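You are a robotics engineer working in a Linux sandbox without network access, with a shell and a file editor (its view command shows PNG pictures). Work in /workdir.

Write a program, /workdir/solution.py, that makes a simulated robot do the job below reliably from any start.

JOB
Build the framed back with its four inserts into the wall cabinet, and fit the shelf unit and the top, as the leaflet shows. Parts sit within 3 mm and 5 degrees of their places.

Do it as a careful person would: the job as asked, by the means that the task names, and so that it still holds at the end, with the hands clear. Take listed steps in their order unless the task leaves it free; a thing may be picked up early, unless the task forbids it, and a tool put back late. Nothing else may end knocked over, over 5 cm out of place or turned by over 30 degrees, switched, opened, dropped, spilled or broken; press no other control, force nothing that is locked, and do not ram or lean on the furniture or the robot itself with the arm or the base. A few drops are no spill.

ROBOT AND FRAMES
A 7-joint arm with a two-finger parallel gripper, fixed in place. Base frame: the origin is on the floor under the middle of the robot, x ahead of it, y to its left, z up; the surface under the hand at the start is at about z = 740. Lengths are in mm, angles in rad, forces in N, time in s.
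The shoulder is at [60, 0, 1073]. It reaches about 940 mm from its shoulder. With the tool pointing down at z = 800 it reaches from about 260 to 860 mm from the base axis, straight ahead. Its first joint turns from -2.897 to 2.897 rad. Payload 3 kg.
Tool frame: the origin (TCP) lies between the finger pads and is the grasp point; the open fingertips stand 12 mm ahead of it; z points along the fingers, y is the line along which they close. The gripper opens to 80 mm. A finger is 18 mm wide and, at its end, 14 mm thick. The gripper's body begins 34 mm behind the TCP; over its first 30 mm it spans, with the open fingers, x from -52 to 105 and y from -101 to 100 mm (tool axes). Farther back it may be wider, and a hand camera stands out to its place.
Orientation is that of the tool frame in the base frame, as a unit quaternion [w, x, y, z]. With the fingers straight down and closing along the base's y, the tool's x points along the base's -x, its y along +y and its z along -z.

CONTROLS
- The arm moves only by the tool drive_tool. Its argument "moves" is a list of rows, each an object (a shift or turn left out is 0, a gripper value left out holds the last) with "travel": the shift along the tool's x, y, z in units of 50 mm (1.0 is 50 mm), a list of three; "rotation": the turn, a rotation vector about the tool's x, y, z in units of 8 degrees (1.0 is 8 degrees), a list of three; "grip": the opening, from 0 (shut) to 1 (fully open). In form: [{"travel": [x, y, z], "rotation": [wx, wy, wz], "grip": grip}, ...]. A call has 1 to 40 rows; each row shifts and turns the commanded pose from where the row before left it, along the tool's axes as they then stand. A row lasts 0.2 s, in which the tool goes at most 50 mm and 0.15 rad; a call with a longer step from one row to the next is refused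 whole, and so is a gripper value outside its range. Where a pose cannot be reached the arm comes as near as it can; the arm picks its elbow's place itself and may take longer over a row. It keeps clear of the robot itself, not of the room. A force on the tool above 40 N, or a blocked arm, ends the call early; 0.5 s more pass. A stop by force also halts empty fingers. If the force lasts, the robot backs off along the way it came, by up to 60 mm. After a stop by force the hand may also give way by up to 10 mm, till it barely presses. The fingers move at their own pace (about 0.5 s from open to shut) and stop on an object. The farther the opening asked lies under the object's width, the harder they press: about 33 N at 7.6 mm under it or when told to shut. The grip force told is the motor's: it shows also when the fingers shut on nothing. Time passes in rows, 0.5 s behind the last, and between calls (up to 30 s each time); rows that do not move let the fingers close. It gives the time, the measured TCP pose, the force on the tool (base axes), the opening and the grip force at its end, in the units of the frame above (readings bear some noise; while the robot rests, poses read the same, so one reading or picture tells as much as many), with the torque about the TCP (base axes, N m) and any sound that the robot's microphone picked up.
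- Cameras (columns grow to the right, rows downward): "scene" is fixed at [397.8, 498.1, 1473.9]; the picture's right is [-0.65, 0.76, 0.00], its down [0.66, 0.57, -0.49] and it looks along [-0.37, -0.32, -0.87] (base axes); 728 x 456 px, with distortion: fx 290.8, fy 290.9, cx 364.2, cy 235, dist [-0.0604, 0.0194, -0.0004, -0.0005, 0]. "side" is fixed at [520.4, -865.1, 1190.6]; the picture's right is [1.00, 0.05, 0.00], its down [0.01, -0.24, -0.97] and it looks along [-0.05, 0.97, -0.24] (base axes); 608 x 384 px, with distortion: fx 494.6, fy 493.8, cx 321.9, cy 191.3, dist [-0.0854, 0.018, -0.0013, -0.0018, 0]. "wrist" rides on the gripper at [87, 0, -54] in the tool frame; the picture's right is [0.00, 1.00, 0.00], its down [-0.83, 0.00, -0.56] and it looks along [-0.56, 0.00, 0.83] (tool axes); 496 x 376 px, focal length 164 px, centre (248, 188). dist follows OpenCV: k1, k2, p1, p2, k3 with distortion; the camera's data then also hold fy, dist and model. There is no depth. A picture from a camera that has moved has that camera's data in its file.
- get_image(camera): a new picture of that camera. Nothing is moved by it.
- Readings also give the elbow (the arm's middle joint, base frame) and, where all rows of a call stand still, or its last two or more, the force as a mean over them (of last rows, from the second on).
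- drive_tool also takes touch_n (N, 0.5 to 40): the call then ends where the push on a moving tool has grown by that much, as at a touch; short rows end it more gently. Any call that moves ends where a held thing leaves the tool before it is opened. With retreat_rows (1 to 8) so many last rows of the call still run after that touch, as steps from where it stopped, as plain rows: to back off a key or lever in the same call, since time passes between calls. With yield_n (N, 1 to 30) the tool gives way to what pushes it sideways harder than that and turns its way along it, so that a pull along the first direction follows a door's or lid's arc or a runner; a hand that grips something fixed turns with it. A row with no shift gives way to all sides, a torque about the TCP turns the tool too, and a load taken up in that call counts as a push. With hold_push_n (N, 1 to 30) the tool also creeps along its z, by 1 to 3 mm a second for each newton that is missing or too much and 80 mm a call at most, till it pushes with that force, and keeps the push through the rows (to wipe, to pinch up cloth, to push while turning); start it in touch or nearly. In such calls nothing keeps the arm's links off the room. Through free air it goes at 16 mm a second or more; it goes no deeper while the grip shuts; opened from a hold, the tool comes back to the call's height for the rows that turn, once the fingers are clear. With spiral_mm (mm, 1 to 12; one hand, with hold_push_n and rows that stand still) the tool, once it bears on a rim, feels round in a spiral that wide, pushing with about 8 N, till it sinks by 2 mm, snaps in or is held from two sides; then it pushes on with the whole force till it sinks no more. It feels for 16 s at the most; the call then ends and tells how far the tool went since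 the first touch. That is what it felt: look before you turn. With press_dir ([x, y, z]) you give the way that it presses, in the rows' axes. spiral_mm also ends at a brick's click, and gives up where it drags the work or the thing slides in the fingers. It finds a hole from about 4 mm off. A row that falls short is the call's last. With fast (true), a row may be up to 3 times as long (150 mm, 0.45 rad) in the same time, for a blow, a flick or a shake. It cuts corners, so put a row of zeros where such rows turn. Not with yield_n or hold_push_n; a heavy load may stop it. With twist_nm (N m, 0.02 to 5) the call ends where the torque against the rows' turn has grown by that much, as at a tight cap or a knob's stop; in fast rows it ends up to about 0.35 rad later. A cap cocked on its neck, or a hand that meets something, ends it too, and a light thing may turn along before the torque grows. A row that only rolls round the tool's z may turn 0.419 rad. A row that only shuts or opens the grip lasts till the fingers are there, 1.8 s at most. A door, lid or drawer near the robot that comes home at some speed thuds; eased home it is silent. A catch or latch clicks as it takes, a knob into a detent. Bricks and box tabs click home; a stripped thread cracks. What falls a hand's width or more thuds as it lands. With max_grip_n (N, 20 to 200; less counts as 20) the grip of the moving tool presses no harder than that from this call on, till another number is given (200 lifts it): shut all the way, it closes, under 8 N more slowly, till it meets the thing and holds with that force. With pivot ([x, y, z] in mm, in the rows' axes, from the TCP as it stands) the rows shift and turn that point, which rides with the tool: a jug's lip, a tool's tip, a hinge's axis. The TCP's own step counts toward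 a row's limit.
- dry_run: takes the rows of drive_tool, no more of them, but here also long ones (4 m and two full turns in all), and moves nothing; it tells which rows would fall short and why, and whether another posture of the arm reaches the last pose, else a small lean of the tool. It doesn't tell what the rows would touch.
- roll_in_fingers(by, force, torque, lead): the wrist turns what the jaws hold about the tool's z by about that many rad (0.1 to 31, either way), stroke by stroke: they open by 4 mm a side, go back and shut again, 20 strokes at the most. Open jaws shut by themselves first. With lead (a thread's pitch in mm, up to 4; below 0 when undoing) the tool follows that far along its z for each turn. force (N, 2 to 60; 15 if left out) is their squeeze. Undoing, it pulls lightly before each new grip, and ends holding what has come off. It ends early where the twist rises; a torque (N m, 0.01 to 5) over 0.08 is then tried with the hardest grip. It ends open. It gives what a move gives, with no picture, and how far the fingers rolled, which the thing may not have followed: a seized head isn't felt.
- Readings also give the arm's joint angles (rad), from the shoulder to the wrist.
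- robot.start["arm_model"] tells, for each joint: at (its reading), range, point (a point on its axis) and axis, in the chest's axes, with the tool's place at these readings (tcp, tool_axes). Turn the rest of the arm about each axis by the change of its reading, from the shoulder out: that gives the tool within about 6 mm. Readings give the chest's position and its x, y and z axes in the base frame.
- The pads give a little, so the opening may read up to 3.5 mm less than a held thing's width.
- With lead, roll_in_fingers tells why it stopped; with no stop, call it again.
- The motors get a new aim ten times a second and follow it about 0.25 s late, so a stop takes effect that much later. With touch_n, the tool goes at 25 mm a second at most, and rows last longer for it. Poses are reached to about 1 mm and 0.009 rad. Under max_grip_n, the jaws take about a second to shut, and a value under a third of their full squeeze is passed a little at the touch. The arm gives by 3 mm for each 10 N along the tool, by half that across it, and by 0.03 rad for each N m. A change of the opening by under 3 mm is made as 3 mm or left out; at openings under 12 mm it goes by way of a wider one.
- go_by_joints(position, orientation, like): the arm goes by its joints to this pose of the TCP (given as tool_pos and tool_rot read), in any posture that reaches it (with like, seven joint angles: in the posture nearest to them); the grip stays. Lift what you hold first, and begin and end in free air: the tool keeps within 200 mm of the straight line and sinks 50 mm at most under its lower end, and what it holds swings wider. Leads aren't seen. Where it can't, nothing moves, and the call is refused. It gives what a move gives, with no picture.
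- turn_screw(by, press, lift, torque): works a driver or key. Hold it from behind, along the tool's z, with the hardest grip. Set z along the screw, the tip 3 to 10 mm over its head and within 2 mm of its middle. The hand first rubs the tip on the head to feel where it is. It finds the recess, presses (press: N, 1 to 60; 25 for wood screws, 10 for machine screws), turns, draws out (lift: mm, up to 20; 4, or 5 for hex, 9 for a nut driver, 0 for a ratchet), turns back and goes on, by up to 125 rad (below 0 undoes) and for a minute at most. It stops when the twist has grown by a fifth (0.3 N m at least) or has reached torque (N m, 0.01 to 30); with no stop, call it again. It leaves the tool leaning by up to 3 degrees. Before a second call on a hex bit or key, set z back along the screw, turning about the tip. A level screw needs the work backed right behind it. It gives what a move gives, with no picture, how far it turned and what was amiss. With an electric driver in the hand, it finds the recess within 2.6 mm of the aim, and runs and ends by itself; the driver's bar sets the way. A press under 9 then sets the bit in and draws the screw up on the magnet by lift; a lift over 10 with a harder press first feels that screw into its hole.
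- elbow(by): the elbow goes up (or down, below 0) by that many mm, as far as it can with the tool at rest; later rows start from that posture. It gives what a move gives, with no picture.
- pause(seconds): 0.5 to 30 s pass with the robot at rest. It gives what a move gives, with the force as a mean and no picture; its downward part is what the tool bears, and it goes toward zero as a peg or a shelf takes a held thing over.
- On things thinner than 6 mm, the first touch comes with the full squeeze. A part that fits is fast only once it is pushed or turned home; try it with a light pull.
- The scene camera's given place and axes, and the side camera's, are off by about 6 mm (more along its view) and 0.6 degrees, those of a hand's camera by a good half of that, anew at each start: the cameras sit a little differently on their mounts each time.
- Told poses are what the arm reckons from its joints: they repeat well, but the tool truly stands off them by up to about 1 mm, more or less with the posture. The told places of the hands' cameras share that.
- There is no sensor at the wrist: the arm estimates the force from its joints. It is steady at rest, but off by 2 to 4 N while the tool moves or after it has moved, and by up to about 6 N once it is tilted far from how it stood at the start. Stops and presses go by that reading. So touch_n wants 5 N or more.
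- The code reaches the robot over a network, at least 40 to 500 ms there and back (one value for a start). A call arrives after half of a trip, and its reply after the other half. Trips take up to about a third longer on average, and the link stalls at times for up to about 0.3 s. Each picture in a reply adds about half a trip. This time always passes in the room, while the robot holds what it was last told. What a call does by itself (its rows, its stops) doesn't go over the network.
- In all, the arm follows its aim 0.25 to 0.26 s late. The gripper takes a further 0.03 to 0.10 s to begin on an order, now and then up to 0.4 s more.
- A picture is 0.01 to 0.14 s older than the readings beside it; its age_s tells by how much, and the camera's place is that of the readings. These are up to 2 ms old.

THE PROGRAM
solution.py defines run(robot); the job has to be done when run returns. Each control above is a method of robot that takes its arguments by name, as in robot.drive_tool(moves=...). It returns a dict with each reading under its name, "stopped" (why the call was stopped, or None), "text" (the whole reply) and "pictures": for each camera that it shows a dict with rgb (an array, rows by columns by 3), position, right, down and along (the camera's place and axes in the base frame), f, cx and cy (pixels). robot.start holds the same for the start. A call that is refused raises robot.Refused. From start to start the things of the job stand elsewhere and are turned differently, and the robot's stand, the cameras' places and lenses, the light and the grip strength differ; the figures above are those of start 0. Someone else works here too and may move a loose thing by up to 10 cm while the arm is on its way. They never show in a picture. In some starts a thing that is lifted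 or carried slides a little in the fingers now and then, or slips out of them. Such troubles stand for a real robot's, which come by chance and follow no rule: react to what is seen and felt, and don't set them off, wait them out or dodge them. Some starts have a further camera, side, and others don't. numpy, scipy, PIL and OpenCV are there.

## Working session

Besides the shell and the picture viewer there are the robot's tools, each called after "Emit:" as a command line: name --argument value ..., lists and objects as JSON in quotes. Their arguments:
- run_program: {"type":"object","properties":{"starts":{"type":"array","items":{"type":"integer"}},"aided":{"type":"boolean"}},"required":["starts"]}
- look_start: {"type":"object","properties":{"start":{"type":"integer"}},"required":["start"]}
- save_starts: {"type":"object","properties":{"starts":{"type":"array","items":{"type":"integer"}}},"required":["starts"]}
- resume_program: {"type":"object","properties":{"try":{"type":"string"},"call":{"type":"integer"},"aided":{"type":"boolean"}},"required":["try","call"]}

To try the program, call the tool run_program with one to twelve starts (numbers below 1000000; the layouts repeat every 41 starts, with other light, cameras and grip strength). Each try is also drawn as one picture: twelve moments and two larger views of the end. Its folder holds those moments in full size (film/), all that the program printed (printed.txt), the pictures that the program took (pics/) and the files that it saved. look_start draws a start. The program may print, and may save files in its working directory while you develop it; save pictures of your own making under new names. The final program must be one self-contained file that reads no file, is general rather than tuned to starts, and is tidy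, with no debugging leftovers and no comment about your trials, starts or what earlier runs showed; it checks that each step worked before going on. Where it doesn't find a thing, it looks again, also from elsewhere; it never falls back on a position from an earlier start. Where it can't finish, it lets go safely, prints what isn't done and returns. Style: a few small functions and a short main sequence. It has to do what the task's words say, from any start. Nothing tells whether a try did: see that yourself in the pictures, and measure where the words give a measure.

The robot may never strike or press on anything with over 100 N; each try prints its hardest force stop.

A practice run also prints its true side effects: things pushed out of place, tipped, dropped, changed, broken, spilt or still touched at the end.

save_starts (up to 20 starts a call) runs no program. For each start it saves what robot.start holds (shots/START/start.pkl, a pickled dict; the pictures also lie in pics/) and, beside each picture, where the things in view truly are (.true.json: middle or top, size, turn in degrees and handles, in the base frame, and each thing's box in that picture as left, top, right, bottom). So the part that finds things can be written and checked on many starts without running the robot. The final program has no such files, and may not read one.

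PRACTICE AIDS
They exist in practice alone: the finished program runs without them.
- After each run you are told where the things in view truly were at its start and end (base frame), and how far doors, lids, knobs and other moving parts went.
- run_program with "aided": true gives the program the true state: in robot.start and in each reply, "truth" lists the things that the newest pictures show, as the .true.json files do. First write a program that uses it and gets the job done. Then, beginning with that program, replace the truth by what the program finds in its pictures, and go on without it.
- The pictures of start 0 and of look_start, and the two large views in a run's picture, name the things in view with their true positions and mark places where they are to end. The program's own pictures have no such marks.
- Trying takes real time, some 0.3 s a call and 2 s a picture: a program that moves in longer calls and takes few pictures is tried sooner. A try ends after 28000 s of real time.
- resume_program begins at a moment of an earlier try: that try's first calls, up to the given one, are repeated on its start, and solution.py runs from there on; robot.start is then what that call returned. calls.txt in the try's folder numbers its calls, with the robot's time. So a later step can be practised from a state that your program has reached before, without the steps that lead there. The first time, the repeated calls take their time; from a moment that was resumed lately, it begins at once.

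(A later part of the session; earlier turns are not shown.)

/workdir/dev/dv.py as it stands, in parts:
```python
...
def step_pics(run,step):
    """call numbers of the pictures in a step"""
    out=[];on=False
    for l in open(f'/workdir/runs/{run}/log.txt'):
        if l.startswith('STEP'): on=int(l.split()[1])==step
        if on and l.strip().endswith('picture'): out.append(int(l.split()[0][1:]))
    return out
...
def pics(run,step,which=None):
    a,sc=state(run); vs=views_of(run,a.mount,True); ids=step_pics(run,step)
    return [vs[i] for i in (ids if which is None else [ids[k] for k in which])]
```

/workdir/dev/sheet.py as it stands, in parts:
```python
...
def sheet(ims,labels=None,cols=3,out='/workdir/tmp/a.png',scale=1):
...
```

```bash
cd /workdir && cat src/e_planning.py src/f_handling.py
```

```text
# ---------------------------------------------------------------- planning

# Where the fingers may take a part: the thickness between them, the grip's frame, shifts along it and up from it.
GRIPS = {BOTTOM_RAIL: (12, pose(z=22), (0, 25, 50, 75, 100, 120, 136), (0, 3)),
         MID_RAIL: (12, pose(z=18), (0, 25, 50, 75, 95, 110), (0, 7)),
         TOP_RAIL: (12, pose(z=18), (0, 25, 50, 75, 100, 120, 136), (0, 7)),
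         STILE: (12, pose(x=-5, z=143), (0, 7), (0, 6, 13)),
         MUNTIN: (12, pose(z=54), (0,), (0, 6)),
         INSERT: (4, pose(z=46), (0, 15, 30, 45), (0, 12)),
         SHELF: (10, pose(x=-67, z=88, rz=90), (0, 18, 32), (0, 4)),
         TOP: (12, pose(y=-46, z=28), (0, 25, 50, 75, 100), (0, 4))}
Hold = collections.namedtuple("Hold", "cost grasp lean opening joints seat")


def raised(place, height):
    return pose(z=height) @ place


def ajar(shape):
    """The opening at which the fingers just clear a part."""
    return max(GRIPS[shape][0] + 5, 13)


@functools.cache
def grasps(shape):
    """Tool poses in a part's frame with their costs, the best first."""
    _, frame, shifts, rises = GRIPS[shape]
    found = []
    for x, z, turn, tilt in itertools.product({*shifts, *np.negative(shifts)}, rises, (0, 180), (0, -12, 12, -24, 24, -36, -48)):
        grasp = frame @ pose(x, 0, z, rz=turn) @ DOWN @ pose(ry=tilt)
        if gap(Thing("hand", hand(ajar(shape)), grasp), Thing("part", shape, np.eye(4))) > 2:
            found.append(((x / (25 if shape is TOP else 35)) ** 2 + z / 4 + abs(tilt) / 12, grasp))
    return sorted(found, key=lambda f: f[0])


def reach(tool, height, opening, scene, limit=np.inf):
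    """Cost and posture for coming straight down to a pose from a height; no posture where the cost is over the limit."""
    def tightness(room):
        return max(0, 12 - room) / 3 + max(0, 3 - room) * 3 if room > 0 else np.inf

    base = tightness(hand_room(tool, opening, scene))
    best = (limit - base, None)
    for extra, joints in enumerate(postures(tool) if best[0] > 0 else ()):
        way = [joints]
        while len(way) < 3 and way[-1] is not None:
            way.append(solve(raised(tool, height * len(way) / 2), way[-1]))
        if way[-1] is not None:
            margin = np.minimum(way - JOINT_LOW, JOINT_HIGH - way).min()
            cost = extra + tightness(arm_room(joints, scene) - 3) + max(0, 0.2 - margin) * 20
            best = min(best, (cost, way[-1]), key=lambda b: b[0])
        if best[0] <= extra + 1:
            break
    return (np.inf, None) if best[1] is None else (base + best[0], best[1])


def take(part, grasp, scene, limit):
    """The best way to close on a part with a grasp, or None; on the bench, the hand may be offset or lean sideways."""
    loose, best = part.pose[2, 3] < BENCH + 2, None
    for y, roll in ((0, 0), (1.5, 0), (-1.5, 0), (0, 9), (0, -9), (0, 18), (0, -18))[:7 if loose else 1]:
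        lean, opening, extra = pose(y=y, rx=roll), ajar(part.shape) + abs(roll) / 2.2, abs(y) + abs(roll) / 1.5
        if extra < limit:
            cost, joints = reach(part.pose @ grasp @ lean, 90, opening, scene, limit - extra)
            if joints is not None:
                best, limit = Hold(cost + extra, grasp, lean, opening, joints, None), cost + extra
    return best


def choose_hold(part, seats, scene, limit):
    """The hold that best suits both where a part is and one of its seats, or None."""
    best, opening = None, ajar(part.shape)
    seats = [seat @ pose(rz=turn) for seat in seats for turn in (0, 180)[:1 + (part.shape in SYMMETRIC)]]
    for (cost, grasp), seat in itertools.product(grasps(part.shape), seats):
        cost += 8 * ((seat @ grasp)[0, 0] * seat[0, 3] > 20)        # a side wall stands between camera and part
        goal = scene[0].pose @ seat @ grasp
        if cost < limit and hand_room(goal, opening, scene) > 0 and (hold := take(part, grasp, scene, limit - cost)):
            cost += hold.cost + reach(goal, 225 - seat[2, 3], opening, scene, limit - cost - hold.cost)[0]
            if cost < limit:
                best, limit = hold._replace(cost=cost, seat=seat), cost
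    return best


def choose_drag(part, seats, scene):
    """A hold for dragging a part, and a free spot from which it can be taken to its seat; or None."""
    holds = [hold._replace(cost=hold.cost + cost / 4) for cost, grasp in grasps(part.shape)
             if (hold := take(part, grasp, scene, 20))]
    holds.sort(key=lambda hold: hold.cost)
    bench = Delaunay(np.concatenate([apply(t.pose, t.shape.points[::20])[:, :2] for t in scene + [part]]))
    room = min(6, *(gap(part, thing) - 1 for thing in scene))
    moves = itertools.product((0, 35, -35, 70, -70, 110, -110), (0, 35, -35, 70, -70), (0, 25, -25))
    for x, y, turn in sorted(moves, key=lambda m: norm(m * np.array([1, 1, 2])))[1:] if holds else ():
        way = [Thing(part.name, part.shape, T) for T in between(part.pose, part.pose @ pose(x, y, rz=turn), 12, 5)]
        if (bench.find_simplex(way[-1].middle[:2]) >= 0 and all(gap(a, b) > room for a in way for b in scene)
                and choose_hold(way[-1], seats, scene, 12)):
            for hold in holds[:12]:
                if (all(hand_room(a.pose @ hold.grasp, hold.opening, scene) > 1 for a in way)
                        and reach(way[-1].pose @ hold.grasp, 90, hold.opening, scene, 15)[1] is not None):
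                    return hold, way[-1].pose
    return None


def overhead(joints):
    """The posture with the tool turned the same way, but high up and well within reach."""
    tool = link_poses(joints)[-1]
    radius = np.clip(norm((tool[:3, 3] - SHOULDER)[:2]), 380, 540)
    tool[:3, 3] = viewpoint(bearing(tool[:3, 3]), radius, 460)[:3, 3]
    return solve(tool, joints)


def travel(arm, goal, scene):
    """Go by the joints to a posture, over the top of things where the direct way is not free."""
    def room(*way):
        steps = [q for a, b in zip(way, way[1:]) for q in np.linspace(a, b, int(abs(b - a).max() / 0.06) + 2)]
        return min(min(arm_room(q, scene), hand_room(link_poses(q)[-1], arm.opening, scene, arm.load)) for q in steps)

    up, down = overhead(arm.joints), overhead(goal)
    enough, best = min(room(arm.joints, arm.joints), room(goal, goal)) - 3, (-np.inf, None)
    for route in ([goal], [down, goal], [up, goal], [up, down, goal]):
        if best[0] < enough and all(q is not None for q in route):
            best = max(best, (room(arm.joints, *route), route), key=lambda b: b[0])
    print("   travel", round(enough), round(best[0]), len(best[1]))
    for joints in best[1]:
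        arm.swing(joints)


# ---------------------------------------------------------------- handling

BACK = -46                          # the middle plane of the framed back, in the carcass's frame
FLAT = STILE, MUNTIN, INSERT
STEPS = [(BOTTOM_RAIL, [pose(0, BACK, 7)]),
         (STILE, [pose(-132, BACK, 26, rz=180), pose(132, BACK, 26)]),
         (MUNTIN, [pose(0, BACK, 26)]),
         (INSERT, [pose(-65.5, BACK, 31), pose(65.5, BACK, 31)]),
         (MID_RAIL, [pose(0, BACK, 95)]),
         (SHELF, [pose(67, 6.2, 10)]),
         (MUNTIN, [pose(0, BACK, 112)]),
         (INSERT, [pose(-65.5, BACK, 117), pose(65.5, BACK, 117)]),
         (TOP_RAIL, [pose(0, BACK, 181)]),
         (TOP, [pose(0, 0, 205)])]


def without(part, scene):
    return [thing for thing in scene if thing is not part]


def steer(arm, target, **options):
    """Bring the load, or else the tool, to a pose, making good what the moves before missed by."""
    held = arm.load.pose if arm.load else np.eye(4)
    stopped = arm.slide(pose(*arm.lag) @ target @ inv(held), step=6, **options)
    if not stopped:
        arm.lag = (arm.lag + 0.6 * (target - arm.tool @ held)[:3, 3]).clip(-1, 1) * (1, 1, 0)
    return stopped


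def refit(thing, view, scene, tight, loose, frame=None):
    """Fit a thing that has probably stayed put; the loose fit counts only where it is clearly a better one."""
    moved = Thing(thing.name, thing.shape, thing.pose)
    before, others = thing.pose, without(thing, scene)
    score, moved_score = fit(thing, [view], others, tight, frame), fit(moved, [view], others, loose, frame)
    F = pose(*thing.middle) if frame is None else frame
    print("   fit %s %.2f" % (thing.name, score), offset(F, thing.pose @ inv(before) @ F), "%.2f" % moved_score, offset(F, moved.pose @ inv(before) @ F))
    if moved_score > score + 0.04:
        thing.pose = moved.pose
    return max(score, moved_score)


def track_load(arm, views, scene):
    """Bring the load's pose in the hand up to date; returns the load as a thing in the room."""
    load = arm.load
    if load.shape in FLAT:
        load.pose = slipped(load, views, scene)
    held = Thing(load.name, load.shape, arm.tool @ load.pose)
    pads = held.pose @ pose(*inv(load.pose)[:3, 3])
    if load.shape in FLAT:
        score = fit(held, views[-1:], scene, (0.01, 0.5, 0.01, 0.3, 0.01, 0.3), pads)
        print("   held %.2f" % score, offset(arm.tool @ load.pose, held.pose))
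    elif load.shape in RAILS:
        refit(held, views[-1], scene, (0.01, 0.5, 0.2, 0.3, 0.1, 0.3), (0.01, 0.5, 5, 0.3, 2.5, 0.3), pads)
    else:
        refit(held, views[-1], scene, (0.7, 0.7, 0.7, 0.7, 0.7, 0.3), (1.5, 1.5, 5, 3, 3, 0.5), pads)
    load.pose = inv(arm.tool) @ held.pose
    return held


def observe(arm, scene, *earlier):
    """Take a picture and bring the load and the cabinet up to date; an earlier view of the same hold helps."""
    view, carcass = arm.look(), scene[0]
    screens = scene + [track_load(arm, [*earlier, view], scene)] if arm.load else scene
    refit(carcass, view, screens, (0.6, 0.6, 0.4, 0.01, 0.01, 0.15), (3, 3, 0.6, 0.01, 0.01, 1))
    for thing in scene:
        if thing.seat is not None:
            thing.pose = carcass.pose @ thing.seat
    return view


def misplaced(place, seat, carcass):
    """How far a pose is off a seat, in the carcass's axes."""
    origin = carcass.pose @ pose(*seat[:3, 3])
    return offset(origin, place @ inv(carcass.pose @ seat) @ origin)


def find_again(arm, thing, scene):
    """Look for a thing around the place where it was."""
    azimuth, radius = bearing(thing.middle), min(norm((thing.middle - SHOULDER)[:2]), 660)
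    tools = [viewpoint(azimuth, radius, 320, heading) for heading in (-70, 0, 70)]
    views = []
    for joints in (q for tool in tools for q in itertools.islice(postures(tool), 1)):
        travel(arm, joints, scene)
        views.append(arm.look())
    before = thing.pose
    if fit(thing, views, scene) < 0.75 and not locate(thing, pose(z=BENCH), views, scene, thing.middle, 180):
        raise Trouble(f"the {thing.name} is not found")
    print("! found again", thing.name, offset(before, thing.pose))


def seize(arm, part, hold, scene):
    """Close the fingers on a part; returns whether they hold it."""
    travel(arm, hold.joints, scene)
    arm.grip(hold.opening)
    before = part.pose
    views = [arm.look()]
    score = fit(part, views, scene)
    print("   far fit %.2f" % score, offset(before, part.pose))
    if score > 0.55:
        arm.lag[:] = 0
        arm.slide(raised(part.pose @ hold.grasp @ hold.lean, 40))
        before = part.pose
        score = fit(part, views + [arm.look()], scene, (1, 1, 0.7, 0.15, 0.15, 0.5))
        print("   near fit %.2f" % score, offset(before, part.pose))
    if score > 0.55 and not steer(arm, part.pose @ hold.grasp @ hold.lean, touch_n=8):
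        arm.grip(0)
        missed = offset(part.pose @ hold.grasp @ hold.lean, arm.tool)
        print("   gripped", arm.opening, missed)
        if abs(arm.opening - GRIPS[part.shape][0]) < 2.5:
            arm.load = Thing(part.name, part.shape, inv(hold.grasp @ pose(missed[0], 0, missed[2], ry=missed[4])))
            scene.remove(part)
            return True
        arm.grip(hold.opening)
    arm.slide(link_poses(hold.joints)[-1])
    return False


def release(arm, part, scene):
    """Open the fingers and draw them off upward."""
    arm.grip(ajar(part.shape))
    part.pose, arm.load = arm.tool @ arm.load.pose, None
    scene.append(part)
    arm.slide(raised(arm.tool, 30), step=10)
    arm.slide(raised(arm.aim, 50))


def fetch(arm, part, seats, scene):
    """Pick a part up, after dragging it clear if it lies badly; returns the seat that the hold suits."""
    for _ in range(5):
        others = without(part, scene)
        hold = choose_hold(part, seats, others, 15)
        drag = None if hold or part.shape in FLAT else choose_drag(part, seats, others)
        hold = drag[0] if drag else hold or choose_hold(part, seats, others, 28)
        if not hold:
            break
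        print("   hold", part.name, round(hold.cost, 1), offset(DOWN, hold.grasp), offset(np.eye(4), hold.lean), drag and offset(part.pose, drag[1]))
        if not seize(arm, part, hold, scene):
            find_again(arm, part, scene)
        elif drag:
            arm.slide(raised(drag[1], 0.5) @ inv(arm.load.pose), step=6, touch_n=10)
            release(arm, part, scene)
        else:
            if arm.slide(raised(arm.aim, 30), step=10, touch_n=20):
                print("! stuck")
            arm.slide(raised(arm.aim, 60))
            return hold.seat
    raise Trouble(f"the {part.name} cannot be picked up")


def legs(shape, seat):
    """The way into a seat, as legs of (x, y, z, turn) offsets from it; the first leg only leads to the start."""
    def gate(height, to, x=0):
        return [(x, 0, z, 0) for z in (height + 7, height + 4, to)]

    out, stiles = np.sign(seat[0, 3]), 181 - seat[2, 3]
    if shape in (BOTTOM_RAIL, TOP_RAIL):    # in from behind, one end first
        return [[(-2, -22, 15, 3)], [(-2, -10, 15, 3), (1.5, -10, 15, 3), (1.5, -4, 15, 0), (0.5, 0.5, 15, 0)],
                [(0, 0, 14, 0), (0, 0, 2 + 4 * (shape is TOP_RAIL), 0)], [(0, 0, -3, 0)]]
    if shape is STILE:                      # into the groove, then along it to the mortise
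        return [[(-3 * out, 0, 26, 0)], gate(11, 7, -3 * out), [(out, 0, 7, 0), (out / 2, 0, -3, 0)]]
    if shape is MID_RAIL:
        return [[(0, 0, 102, 0)], gate(86, 81.5), [(0, 0, 75, 0)], gate(11, -3)]
    if shape is INSERT and stiles > 100:    # into the stile's groove, then outward past the muntin's tenon
        return [[(-2 * out, 0, 167, 0)], gate(150, 145, -2 * out), [(out, 0, 90, 0)] + gate(75, 70, out),
                [(out, 0, 59, 0)], gate(6, -3)]
    if shape is INSERT:
        return [[(out / 2, 0, 92, 0)], gate(75, 70, out / 2), [(out / 2, 0, 59, 0)], gate(6, -3)]
    if shape is SHELF:
        return [[(-4, 0, 24, 0)], gate(4, -3)]
    return [[(0, 0, 26, 0)], gate(11 if shape is MUNTIN else 8, -3)]


def waypoint(carcass, seat, x, y, z, turn=0):
    """A part's pose at an offset from its seat. The back can tip backward, so its parts keep a little to the front."""
    origin = pose(*seat[:3, 3])
    return carcass.pose @ origin @ pose(x, y + 0.15 * (seat[1, 3] == BACK), z, rz=turn) @ inv(origin) @ seat


def height_left(arm, seat, carcass):
    """How far the highest point of the load's lower side is above its seat."""
    shape = arm.load.shape
    corners = list(itertools.product(*np.c_[shape.low, shape.high][:2], [0]))
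    return apply(inv(carcass.pose @ seat) @ arm.tool @ arm.load.pose, corners)[:, 2].max()


def jiggle(arm, carcass):
    """Work the load to and fro under a light push."""
    shifts = [(0, 0), (0, -1.4), (1.8, -0.5), (0, 1), (-1.8, -0.5), (0, -1.4), (0, 0.8), (0, 0)]
    arm.slide(*[pose(*carcass.pose[:3, :3] @ (x, y, -2)) @ arm.aim for x, y in shifts], step=1.5)


def follow(arm, leg, nudge, seat, scene):
    """Take the load along a leg of its way in, up to where it meets something."""
    carcass = scene[0]
    for point in leg:
        for attempt in range(2):
            stopped = steer(arm, waypoint(carcass, seat, *np.add(point, nudge)), touch_n=8)
            off = misplaced(arm.tool @ arm.load.pose, seat, carcass)
            print("   at", np.add(point, nudge), off, "STOP" if stopped else "")
            if not stopped:
                break
            if off[2] < 1.3 or off[2] > 13 or attempt:
                return
            jiggle(arm, carcass)


def place(arm, seat, scene):
    """Take the load into its seat; where it is held up, back off and try a little to the side."""
    way, carcass = legs(arm.load.shape, seat), scene[0]
    start = waypoint(carcass, seat, *way[0][0]) @ inv(arm.load.pose)
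    travel(arm, reach(start, max(40, 240 - seat[2, 3] - way[0][0][2]), arm.opening, scene[1:1])[1], scene)
    view = arm.look()
    arm.slide(raised(arm.aim, -20))
    view = observe(arm, scene, view)
    arm.lag[:] = 0
    arm.slide(waypoint(carcass, seat, *way[0][0]) @ inv(arm.load.pose), step=25, touch_n=10)
    observe(arm, scene, view)
    for before, leg in zip(way, way[1:]):
        for x, y in ((0, 0), (0, -0.7), (0, 0.6), (1, -0.2), (-1, -0.2), (0, -1.3)):
            follow(arm, leg, (x, y, 0, 0), seat, scene)
            view = observe(arm, scene)
            left = height_left(arm, seat, carcass)
            print("   end", misplaced(arm.tool @ arm.load.pose, seat, carcass), "left %.1f" % left)
            if left < max(0, leg[-1][2]) + 2.3:
                break
            print("   RETRY")
            arm.slide(raised(arm.aim, 8))
            observe(arm, scene, view)
        else:
            raise Trouble(f"the {arm.load.name} does not go in")


def inspect(arm, part, scene):
    """Look at the cabinet from before or behind; returns how far a part is off its seat, or None if it isn't seen."""
    carcass, choices = scene[0], []
    for heading, pitch in itertools.product((-90, -60, -120, 90, 60, 120)[:3 if part.shape is SHELF else 6], (-30, -10)):
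        tool = carcass.pose @ pose(part.seat[0, 3] / 2, BACK, 270, rz=heading) @ pose(x=-90, ry=pitch) @ DOWN
        cost, joints = reach(tool, 0, arm.opening, scene)
        if joints is not None:
            choices.append((cost + (pitch + 30) / 5 + abs(abs(heading) - 90) / 15 + abs(joints - arm.joints).max(), joints))
    travel(arm, min(choices, key=lambda c: c[0])[1], scene)
    view = observe(arm, scene)
    for thing in scene:
        if thing.seat is not None:
            twin = Thing(thing.name, thing.shape, thing.pose)
            score = fit(twin, [view], without(thing, scene), (1, 0.5, 2.5, 0.3, 1, 0.2))
            if thing is part or score < 0.5 or abs(misplaced(twin.pose, thing.seat, carcass)).max() > 1.2:
                print("   seen", thing.name, "%.2f" % score, misplaced(twin.pose, thing.seat, carcass))


def install(arm, shape, seats, scene):
    """Put the farthest loose part of a shape into one of the seats."""
    part = max((t for t in scene if t.shape is shape and t.seat is None), key=lambda t: norm(t.middle - SHOULDER))
    seat = fetch(arm, part, seats, scene)
    place(arm, seat, scene)
    release(arm, part, scene)
    part.seat = seat
    inspect(arm, part, scene)


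def free(seats, scene):
    return [seat for seat in seats if all(t.seat is None or norm((t.seat - seat)[:3, 3]) > 1 for t in scene)]
```

```bash
cd /workdir && cat solution.py dev/rec.py dev/ex.py dev/dv.py dev/show.sh dev/brief.sh dev/build.sh dev/t14.py
```

```text
import sys; sys.path.insert(0,'/workdir/dev')
from ex import *
RESUME=None
def main(robot):
    arm=Arm(robot)
    scene=rec.restore(arm,RESUME)[0] if RESUME else survey(arm)
    for shape,seats in STEPS:
        while [s for s in seats if all(t.seat is None or t.shape is not shape or norm((t.seat-s)[:3,3])>1 for t in scene)]:
            k=sum(t.seat is not None for t in scene)
            rec.save(robot,arm,scene); print('STEP',k,NAMES[shape])
            try: install(arm,shape,[s for s in seats if all(t.seat is None or t.shape is not shape or norm((t.seat-s)[:3,3])>1 for t in scene)],scene)
            except Trouble as e: print('! step',k,e); rec.save(robot,arm,scene); return
    print('! done')
def run(robot): rec.wrap(main,robot)
"""Dev wrapper: records every call and reply."""
import os; os.environ['OMP_NUM_THREADS']='1'
import sys,pickle,time,traceback,numpy as np
np.set_printoptions(suppress=True,precision=2,linewidth=170)
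class Rec:
    def __init__(s,robot):
        s.robot=robot; s.start=robot.start; s.Refused=robot.Refused; s.f=open('calls.pkl','wb'); s.n=0; s.t0=time.time(); s.wait=0
        pickle.dump(('start',{},dict(robot.start)),s.f)
    def __getattr__(s,name):
        def call(**kw):
            t=time.time(); s.n+=1
            try: r=getattr(s.robot,name)(**kw)
            except s.Refused as e:
                pickle.dump((name,kw,str(e)),s.f); print(f'  #{s.n} {name} REFUSED',e); raise
            s.wait+=time.time()-t
            pickle.dump((name,kw,dict(r)),s.f); s.f.flush()
            if name not in('get_image','pause'):
                print(f"""  #{s.n} {name[:5]} t={r.get('clock')} p={r.get('tool_pos')} F={r.get("wrist_force")} T={r.get("torque")} w={r.get('gripper_width')} {(r.get('stopped') or '')[:60]}""")
            elif name=='get_image': print(f'  #{s.n} picture')
            return r
        return call
def wrap(fn,robot):
    out=sys.stdout; sys.stdout=open('log.txt','w',buffering=1); r=Rec(robot)
    try: fn(r)
    except Exception: traceback.print_exc(file=sys.stdout); print(traceback.format_exc()[-300:],file=out)
    print('real %.0f s, waiting %.0f s, %d calls'%(time.time()-r.t0,r.wait,r.n))
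    sys.stdout=out
    print(''.join(l for l in open('log.txt') if l.startswith(('!','real','Not done')))[-600:])
def load(d):
    L=[]
    with open(d+'/calls.pkl','rb') as f:
        while True:
            try: L.append(pickle.load(f))
            except EOFError: return L
def save(robot,arm,scene,**extra):
    """state for resume_program, by call number"""
    pickle.dump(dict(mount=arm.mount,aim=arm.aim,load=arm.load and (arm.load.name,arm.load.pose),scene=[(t.name,t.pose,dict((k,v) for k,v in vars(t).items() if k not in('name','shape','pose'))) for t in scene],extra=extra),open(f'state{robot.n}.pkl','wb'))
    print('== state',robot.n)
def restore(arm,path):
    import sol
    SH={v:k for k,v in sol.NAMES.items()}; SH['carcass']=sol.CARCASS
    S=pickle.load(open(path,'rb')); arm.mount[:]=S['mount']; arm.aim=S['aim']
    arm.load=S['load'] and sol.Thing(S['load'][0],SH[S['load'][0]],S['load'][1])
    scene=[]
    for n,T,d in S['scene']:
        scene.append(sol.Thing(n,SH[n],T)); vars(scene[-1]).update(d)
    return scene,S['extra']
import rec
from sol import *
class Ex:
    """experiment helper: positions of the held part relative to its seat, in carcass axes"""
    def __init__(s,arm,scene,seat):
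        s.arm,s.scene,s.seat,s.carcass=arm,scene,seat,scene[0]; s.o=pose(*seat[:3,3])
    def tool(s,*p): return s.carcass.pose@s.o@pose(*p)@inv(s.o)@s.seat@inv(s.arm.load.pose)
    def at(s): return offset(s.carcass.pose@s.o,s.arm.tool@s.arm.load.pose@inv(s.seat)@s.o)
    def go(s,*ps,**kw):
        r=s.arm.slide(*[s.tool(*p) for p in ps],**kw)
        R=s.carcass.pose[:3,:3].T
        print('  want',ps[-1],'is',s.at(),'F',R@s.arm.force); return r
    def check(s,update=False):
        arm=s.arm; v=arm.look(); t=Thing('r',arm.load.shape,arm.tool@arm.load.pose); c=Thing('c',CARCASS,s.carcass.pose)
        print('hand %.2f'%fit(t,[v],s.scene,(1,1,2,.3,3,.3),arm.tool),offset(arm.load.pose,inv(arm.tool)@t.pose),'carc %.2f'%fit(c,[v],[t]+s.scene[1:],(2,2,.3,.1,.1,1)),offset(s.carcass.pose,c.pose))
        if update: arm.load.pose=inv(arm.tool)@t.pose
    def hover(s,*p):
        T=s.tool(*p); _,q=reach(T,(max(40,225-s.seat[2,3]-p[2]),20),s.arm.opening,s.scene)
        travel(s.arm,q,s.scene); observe(s.arm,s.scene); s.arm.lag[:]=0
        s.arm.slide(s.tool(*p),step=25); observe(s.arm,s.scene)
    def down(s,heights,*p,**kw): return approach(s.arm,s.carcass.pose@s.o@pose(*p)@inv(s.o)@s.seat,heights,**kw)
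def fresh(scene,shape): return [t for t in scene if t.shape is shape and t.seat is None][-1]
import os; os.environ['OMP_NUM_THREADS']='1'; os.environ['OPENBLAS_NUM_THREADS']='1'
import sys; sys.path.insert(0,'/workdir/dev')
from sol import *
import sol, time, pickle, glob
from sheet import sheet, V
np.set_printoptions(suppress=True,precision=2,linewidth=170)
def pp(T): return np.r_[T[:3,3],Rotation.from_matrix(T[:3,:3]).as_euler('xyz',degrees=True)]
def draw(v,things,scene=None,z=2,box=None,col=(0,255,0)):
    im=cv2.resize(v.image.clip(0,255).astype('u1'),None,fx=z,fy=z,interpolation=cv2.INTER_CUBIC)
    for t in things:
        if t.pose is None: continue
        u=Edges(v,t,things if scene is None else scene,np.eye(4)).pixels
        for p in u: cv2.circle(im,(int((p[0]+.5)*z*16-8),int((p[1]+.5)*z*16-8)),8,col,-1,cv2.LINE_AA,4)
    return im[:310*z] if box is None else im[box[1]*z:box[3]*z,box[0]*z:box[2]*z]

import rec
def views_of(d,mount=None,idx=False):
    L=rec.load(glob.glob('/workdir/runs/'+d)[0]); out={}; mount=MOUNT.copy() if mount is None else mount
    for n,(name,kw,r) in enumerate(L):
        if isinstance(r,str): continue
        if name=='get_image' and kw['camera']=='wrist': out[n]=View(r['pictures']['wrist'],last['tool_pos'],last['gripper_width'],mount)
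        elif 'tool_pos' in r: last=r
    return out if idx else list(out.values())
def step_pics(run,step):
    """call numbers of the pictures in a step"""
    out=[];on=False
    for l in open(f'/workdir/runs/{run}/log.txt'):
        if l.startswith('STEP'): on=int(l.split()[1])==step
        if on and l.strip().endswith('picture'): out.append(int(l.split()[0][1:]))
    return out
class A_: 
    def __init__(s): s.mount=MOUNT.copy()
def state(run,n=None):
    fs=sorted(glob.glob(f'/workdir/runs/{run}/state*.pkl'),key=lambda f:int(f.split('state')[-1][:-4]))
    if n is not None: fs=[f for f in fs if int(f.split('state')[-1][:-4])<=n]
    a=A_(); sc,ex=rec.restore(a,fs[-1]); return a,sc
def pics(run,step,which=None):
    a,sc=state(run); vs=views_of(run,a.mount,True); ids=step_pics(run,step)
    return [vs[i] for i in (ids if which is None else [ids[k] for k in which])]
#!/bin/sh
cat /workdir/runs/$1/log.txt | grep -v '#.*w=[0-9.]* $' | grep -v '#.*picture' | sed 's/p=\[[^]]*\]//; s/ T=\[[^]]*\]//; s/  */ /g; s/the force on the tool changed.*/touch/'
#!/bin/sh
# one line per step
for r in "$@"; do echo "== $r"; awk '
/^STEP/ {if(l)print l; l=$2" "$3}
/^   hold/ {match($0,/[0-9.]+ \[/); l=l" c"substr($0,RSTART,RLENGTH-2); if($NF!="None") l=l"DRAG"}
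/RETRY/ {l=l" R"h}
/^   end/ {h=$NF}
/STOP/ {split($0,a,"["); split(a[3],b," "); if(b[3]+0>1.3) l=l" s"int(b[3])}
/^   slip/ {if($NF+0>=0.05) l=l" slip"$2$3$4$5$NF}
/^   seen/ {x=$0; sub(/ *seen /,"",x); gsub(/  +/," ",x); l=l" | "x}
/^!|Traceback|REFUSED/ {l=l" "$0}
END {print l}' /workdir/runs/$r/log.txt; done
#!/bin/sh
cat /workdir/src/[a-z]_*.py > /workdir/dev/sol.py
from dv import *
import io,contextlib
SH={v:k for k,v in NAMES.items()}; SH['carcass']=CARCASS
def scene_of(st): return [Thing(n,SH[n],T) for n,T in pickle.load(open(f'/workdir/tmp/scene{st}.pkl','rb'))]
if __name__=='__main__':
  for st in map(int,sys.argv[1:]):
    if not os.path.exists(f'/workdir/tmp/scene{st}.pkl'): continue
    scene=scene_of(st); out=f'{st:2d}:'; t0=time.time()
    for sh,seat in STEPS:
        best=None
        for p in [t for t in scene if t.shape is sh and t.seat is None]:
            h=choose_hold(p,seat,[t for t in scene if t is not p],best[0].cost if best else 25)
            if h: best=h,p
        if best: h,part=best; seat=h.seat; out+=' %4.0f%s'%(h.cost,'r' if abs(h.lean[1,2])>.01 else 'y' if h.lean[1,3] else ' ')
        else:
            part=p; o=[t for t in scene if t is not p]; d=choose_drag(p,seat,o,o) if sh not in(STILE,MUNTIN,INSERT) else None
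            out+=' D%s'%offset(p.pose,d[1])[[0,1,5]].round().astype(int) if d else '  --- '
        part.pose=scene[0].pose@seat; part.seat=seat
    print(out,'%.0fs'%(time.time()-t0),flush=True)
```

```bash
cd /workdir && dev/show.sh 022_start18 | awk '/^STEP 5/,0' | cut -c1-170 | head -120
```

```text
STEP 5 insert
 hold insert 5.7 [ -0. 0. -58. -18.82 -0. -179.01] [0. 0. 0. 0. 0. 0.] None
 travel 37 40 2
 far fit 0.80 [4.62 0.46 0.05 0.07 0. 0.14]
 near fit 0.71 [ 1.05 0.08 0.24 0.11 0. -0.26]
 gripped 4.3 [ 0.01 -0.49 -0.49 -0.19 -0.13 0.15]
 travel 37 40 2
 slip [ 1.75 -0.75] 0.35 +0.09
 held 0.90 [-0. -0.73 0. -0.1 -0. -0.23]
 fit carcass 0.85 [ 0.38 -0.04 0.39 0. 0. 0.08] 0.86 [ 0.45 -0. 0.44 0. 0. 0.1 ]
 slip [ 2.75 -8. ] 0.37 +0.02
 held 0.84 [ 0. -0.3 0. -0.27 -0. -0.01]
 fit carcass 0.91 [ 0.22 -0.13 0.14 -0. -0. -0.04] 0.90 [ 0.24 -0.16 0.16 -0. 0. -0.05]
 at [ -2. 0. 157. 0.] [ -2.93 0.07 156.85 -0.09 -0.03 -0.02] 
 at [ -2. 0. 154. 0.] [ -2.67 -0.28 154.85 -0.17 0.19 -0.03] 
 #245 drive t=340.4 F=[2.3, -0.6, -2.5] w=4.3 stopped in row 2: touch
 at [ -2. 0. 145. 0.] [ -2.36 -0.45 150.15 -0.27 -0.21 -0.04] STOP
 slip [ 0.25 -10.25] 0.43 +0.02
 held 0.73 [ 0. 0.58 -0. 0.13 -0. 0.16]
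 fit carcass 0.90 [-0.4 0.53 -0.45 0. -0. 0.1 ] 0.89 [-0.54 0.7 -0.57 -0. -0. 0.22]
 end [ -3.11 -0.68 150.89 -0.36 -0.02 -0.02] left 150.9
 RETRY
 slip [-0.25 -0.25] 0.38 +0.00
 held 0.78 [ 0. 0.19 -0. 0.13 -0. 0.02]
 fit carcass 0.91 [-0.14 0.47 0.23 0. -0. 0.15] 0.91 [-0.11 0.55 0.23 -0. -0. 0.22]
 at [ -2. -0.7 157. 0. ] [ -2.3 -0.41 156.87 0.08 0.12 -0.03] 
 at [ -2. -0.7 154. 0. ] [ -1.98 -0.17 153.97 0.08 0.12 -0.03] 
 #253 drive t=347.4 F=[4.6, 0.2, 2.2] w=4.3 stopped in row 2: touch
 at [ -2. -0.7 145. 0. ] [ -1.88 -0.83 151.17 0.05 -0.13 -0.04] STOP
 slip [-0.25 -0.25] 0.43 +0.00
 held 0.80 [-0. 0.14 -0. 0.13 -0. 0. ]
 fit carcass 0.94 [-0.63 0.51 -0.1 -0. -0. 0.13] 0.92 [-0.62 0.57 -0.12 -0. -0. 0.17]
 end [ -2.72 -0.92 151.47 -0.11 0.04 -0.23] left 151.5
 RETRY
 slip [-0.5 -0.5] 0.38 +0.00
 held 0.80 [-0. 0.08 -0. 0.07 -0. 0.01]
 fit carcass 0.93 [-0.46 0.29 0.16 0. -0. 0.15] 0.92 [-0.45 0.35 0.16 -0. -0. 0.19]
 at [ -2. 0.6 157. 0. ] [ -2.29 0.49 157.01 -0.26 0.09 -0.06] 
 at [ -2. 0.6 154. 0. ] [ -1.93 0.89 154.31 -0.16 0.12 0.06] 
 #261 drive t=354.3 F=[2.5, -1.0, -1.0] w=4.3 stopped in row 2: touch
 at [ -2. 0.6 145. 0. ] [ -2.27 0.22 150.91 -0.05 -0.2 0.07] STOP
 slip [-0.5 -0.5] 0.45 +0.00
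 held 0.91 [-0. -0.63 0. -0.14 -0. -0.18]
 fit carcass 0.92 [-0.06 0.38 -0.03 0. 0. 0.11] 0.92 [-0.05 0.48 -0.05 -0. 0. 0.17]
 end [ -2.59 0.98 150.94 0.08 -0.26 -0.13] left 151.2
 RETRY
 slip [ 0. -0.25] 0.40 +0.00
 held 0.92 [ 0. 0.09 -0. 0.06 -0. 0.01]
 fit carcass 0.94 [-0.69 0.59 -0.43 0. 0. 0.16] 0.94 [-0.72 0.73 -0.49 -0. 0. 0.24]
 at [ -1. -0.2 157. 0. ] [ -2.14 -0.09 157.07 -0.01 0.16 -0. ] 
 at [ -1. -0.2 154. 0. ] [ -1.42 -0.54 154.57 -0.01 0.16 -0. ] 
 #269 drive t=361.1 F=[2.2, -0.5, -1.7] w=4.3 stopped in row 2: touch
 at [ -1. -0.2 145. 0. ] [ -1.75 -0.54 151.57 0.09 0.2 0.01] STOP
 slip [-0.25 -0.25] 0.42 +0.00
 held 0.79 [-0. -0.26 0. -0.12 -0. -0.05]
 fit carcass 0.85 [-0.51 1.01 0.07 0. 0. 0.24] 0.84 [-0.5 1.18 0.05 -0. 0. 0.33]
 end [ -2.87 0.08 151.59 0.14 0.2 -0.26] left 151.8
 RETRY
 slip [ 2.5 -8.25] 0.38 +0.03
 held 0.76 [ 0. -0.11 0. -0.13 -0. 0.01]
 fit carcass 0.91 [-0.93 0.52 -0.03 0. -0. 0.17] 0.91 [-0.92 0.6 -0.05 0. -0. 0.23]
 at [ -3. -0.2 157. 0. ] [ -2.33 -0. 156.62 0.4 -0.02 -0.33] 
 at [ -3. -0.2 154. 0. ] [ -2.73 0.08 153.52 0.23 0.05 -0.09] 
 #277 drive t=367.8 F=[3.1, -0.9, -2.2] w=4.3 stopped in row 2: touch
 at [ -3. -0.2 145. 0. ] [ -3.44 -0.27 151.62 0.02 0.24 0.14] STOP
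 slip [0. 0.5] 0.41 +0.00
 held 0.76 [ 0. 0.81 -0. 0.25 -0. 0.2 ]
 fit carcass 0.90 [-0.32 0.31 0.19 0. -0. 0.15] 0.90 [-0.3 0.4 0.2 -0. -0. 0.21]
 end [ -3.81 -1.16 151.42 -0.26 0.12 0.23] left 151.6
 RETRY
 slip [0. 0.25] 0.35 +0.00
 held 0.78 [-0. -0.04 0. -0.03 -0. -0. ]
 fit carcass 0.89 [ 0.25 0.58 0.24 -0. 0. 0.1 ] 0.89 [ 0.3 0.66 0.26 -0. 0. 0.15]
 at [ -2. -1.3 157. 0. ] [ -2.91 -1.28 156.98 -0.31 0.2 0.08] 
 at [ -2. -1.3 154. 0. ] [ -2.04 -1.53 154.08 -0.16 0.13 0.1 ] 
 #285 drive t=374.7 F=[0.1, 1.8, -1.5] w=4.3 stopped in row 2: touch
 at [ -2. -1.3 145. 0. ] [ -1.76 -1.56 150.48 -0.1 -0.09 0.22] STOP
 slip [-0.25 0. ] 0.44 +0.00
 held 0.68 [ 0. -0.17 0. -0.07 -0. -0.04]
 fit carcass 0.92 [-1.12 0.78 -0.2 0. 0. 0.27] 0.92 [-1.1 0.9 -0.24 -0. -0. 0.36]
 end [ -3.23 -1.61 150.88 -0.16 0.11 -0.2 ] left 151.0
 RETRY
 slip [-0.25 0. ] 0.39 +0.00
 held 0.75 [ 0. 0.14 -0. 0.09 -0. 0.02]
 fit carcass 0.92 [-0.66 0.59 0.02 0. -0. 0.19] 0.93 [-0.64 0.68 0. -0. -0. 0.25]
! step 5 the insert does not go in
== state 290
real 488 s, waiting 448 s, 290 calls
```

```bash
cd /workdir && cat dev/sheet.py | head -40; cat > dev/t22.py <<'E'
from dv import *
run=sys.argv[1]; step=int(sys.argv[2]); which=[int(a) for a in sys.argv[3:]]
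vs=pics(run,step,which or None)
print(step_pics(run,step))
sheet([cv2.resize(v.image.clip(0,255).astype('u1'),None,fx=2,fy=2,interpolation=cv2.INTER_CUBIC)[:640] for v in vs],2)
E
cd dev && python t22.py 022_start18 5 0 1 4 5
```

```text
import sys,pickle,numpy as np
from PIL import Image,ImageDraw
def sheet(ims,labels=None,cols=3,out='/workdir/tmp/a.png',scale=1):
    ims=[Image.fromarray(i) if isinstance(i,np.ndarray) else i for i in ims]
    if scale!=1: ims=[i.resize((int(i.width*scale),int(i.height*scale)),Image.BICUBIC) for i in ims]
    W=max(i.width for i in ims);H=max(i.height for i in ims)
    o=Image.new('RGB',(W*min(cols,len(ims)),H*((len(ims)+cols-1)//cols)))
    for k,i in enumerate(ims):
        o.paste(i,(k%cols*W,k//cols*H))
        if labels: ImageDraw.Draw(o).text((k%cols*W+3,k//cols*H+3),str(labels[k]),fill=(255,255,0),font_size=16)
    o.save(out)
def V(run,i,st='*'):
    import glob
    return pickle.load(open(glob.glob(f'/workdir/runs/{run:03d}_start{st}/v{i:03d}.pkl')[0],'rb'))
if __name__=='__main__':
    run=int(sys.argv[1]); ids=[int(x) for x in sys.argv[4:]]
    sheet([V(run,i)['rgb'][:310] for i in ids],ids,int(sys.argv[2]),scale=float(sys.argv[3]))
[225, 228, 236, 239, 242, 247, 250, 255, 258, 263, 266, 271, 274, 279, 282, 287, 290]Traceback (most recent call last):
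  File "/workdir/dev/t22.py", line 5, in <module>
    sheet([cv2.resize(v.image.clip(0,255).astype('u1'),None,fx=2,fy=2,interpolation=cv2.INTER_CUBIC)[:640] for v in vs],2)
    ~~~~~^^^^^^^^^^^^^^^^^^^^^^^^^^^^^^^^^^^^^^^^^^^^^^^^^^^^^^^^^^^^^^^^^^^^^^^^^^^^^^^^^^^^^^^^^^^^^^^^^^^^^^^^^^^^^^^^^
  File "/workdir/dev/sheet.py", line 10, in sheet
    if labels: ImageDraw.Draw(o).text((k%cols*W+3,k//cols*H+3),str(labels[k]),fill=(255,255,0),font_size=16)
                                                                   ~~~~~~^^^
TypeError: 'int' object is not subscriptable
```

```bash
cd /workdir/dev && sed -i 's/for v in vs\],2)/for v in vs],None,2)/' t22.py && python t22.py 022_start18 5 0 1 4 5
```

```text
[225, 228, 236, 239, 242, 247, 250, 255, 258, 263, 266, 271, 274, 279, 282, 287, 290]
```

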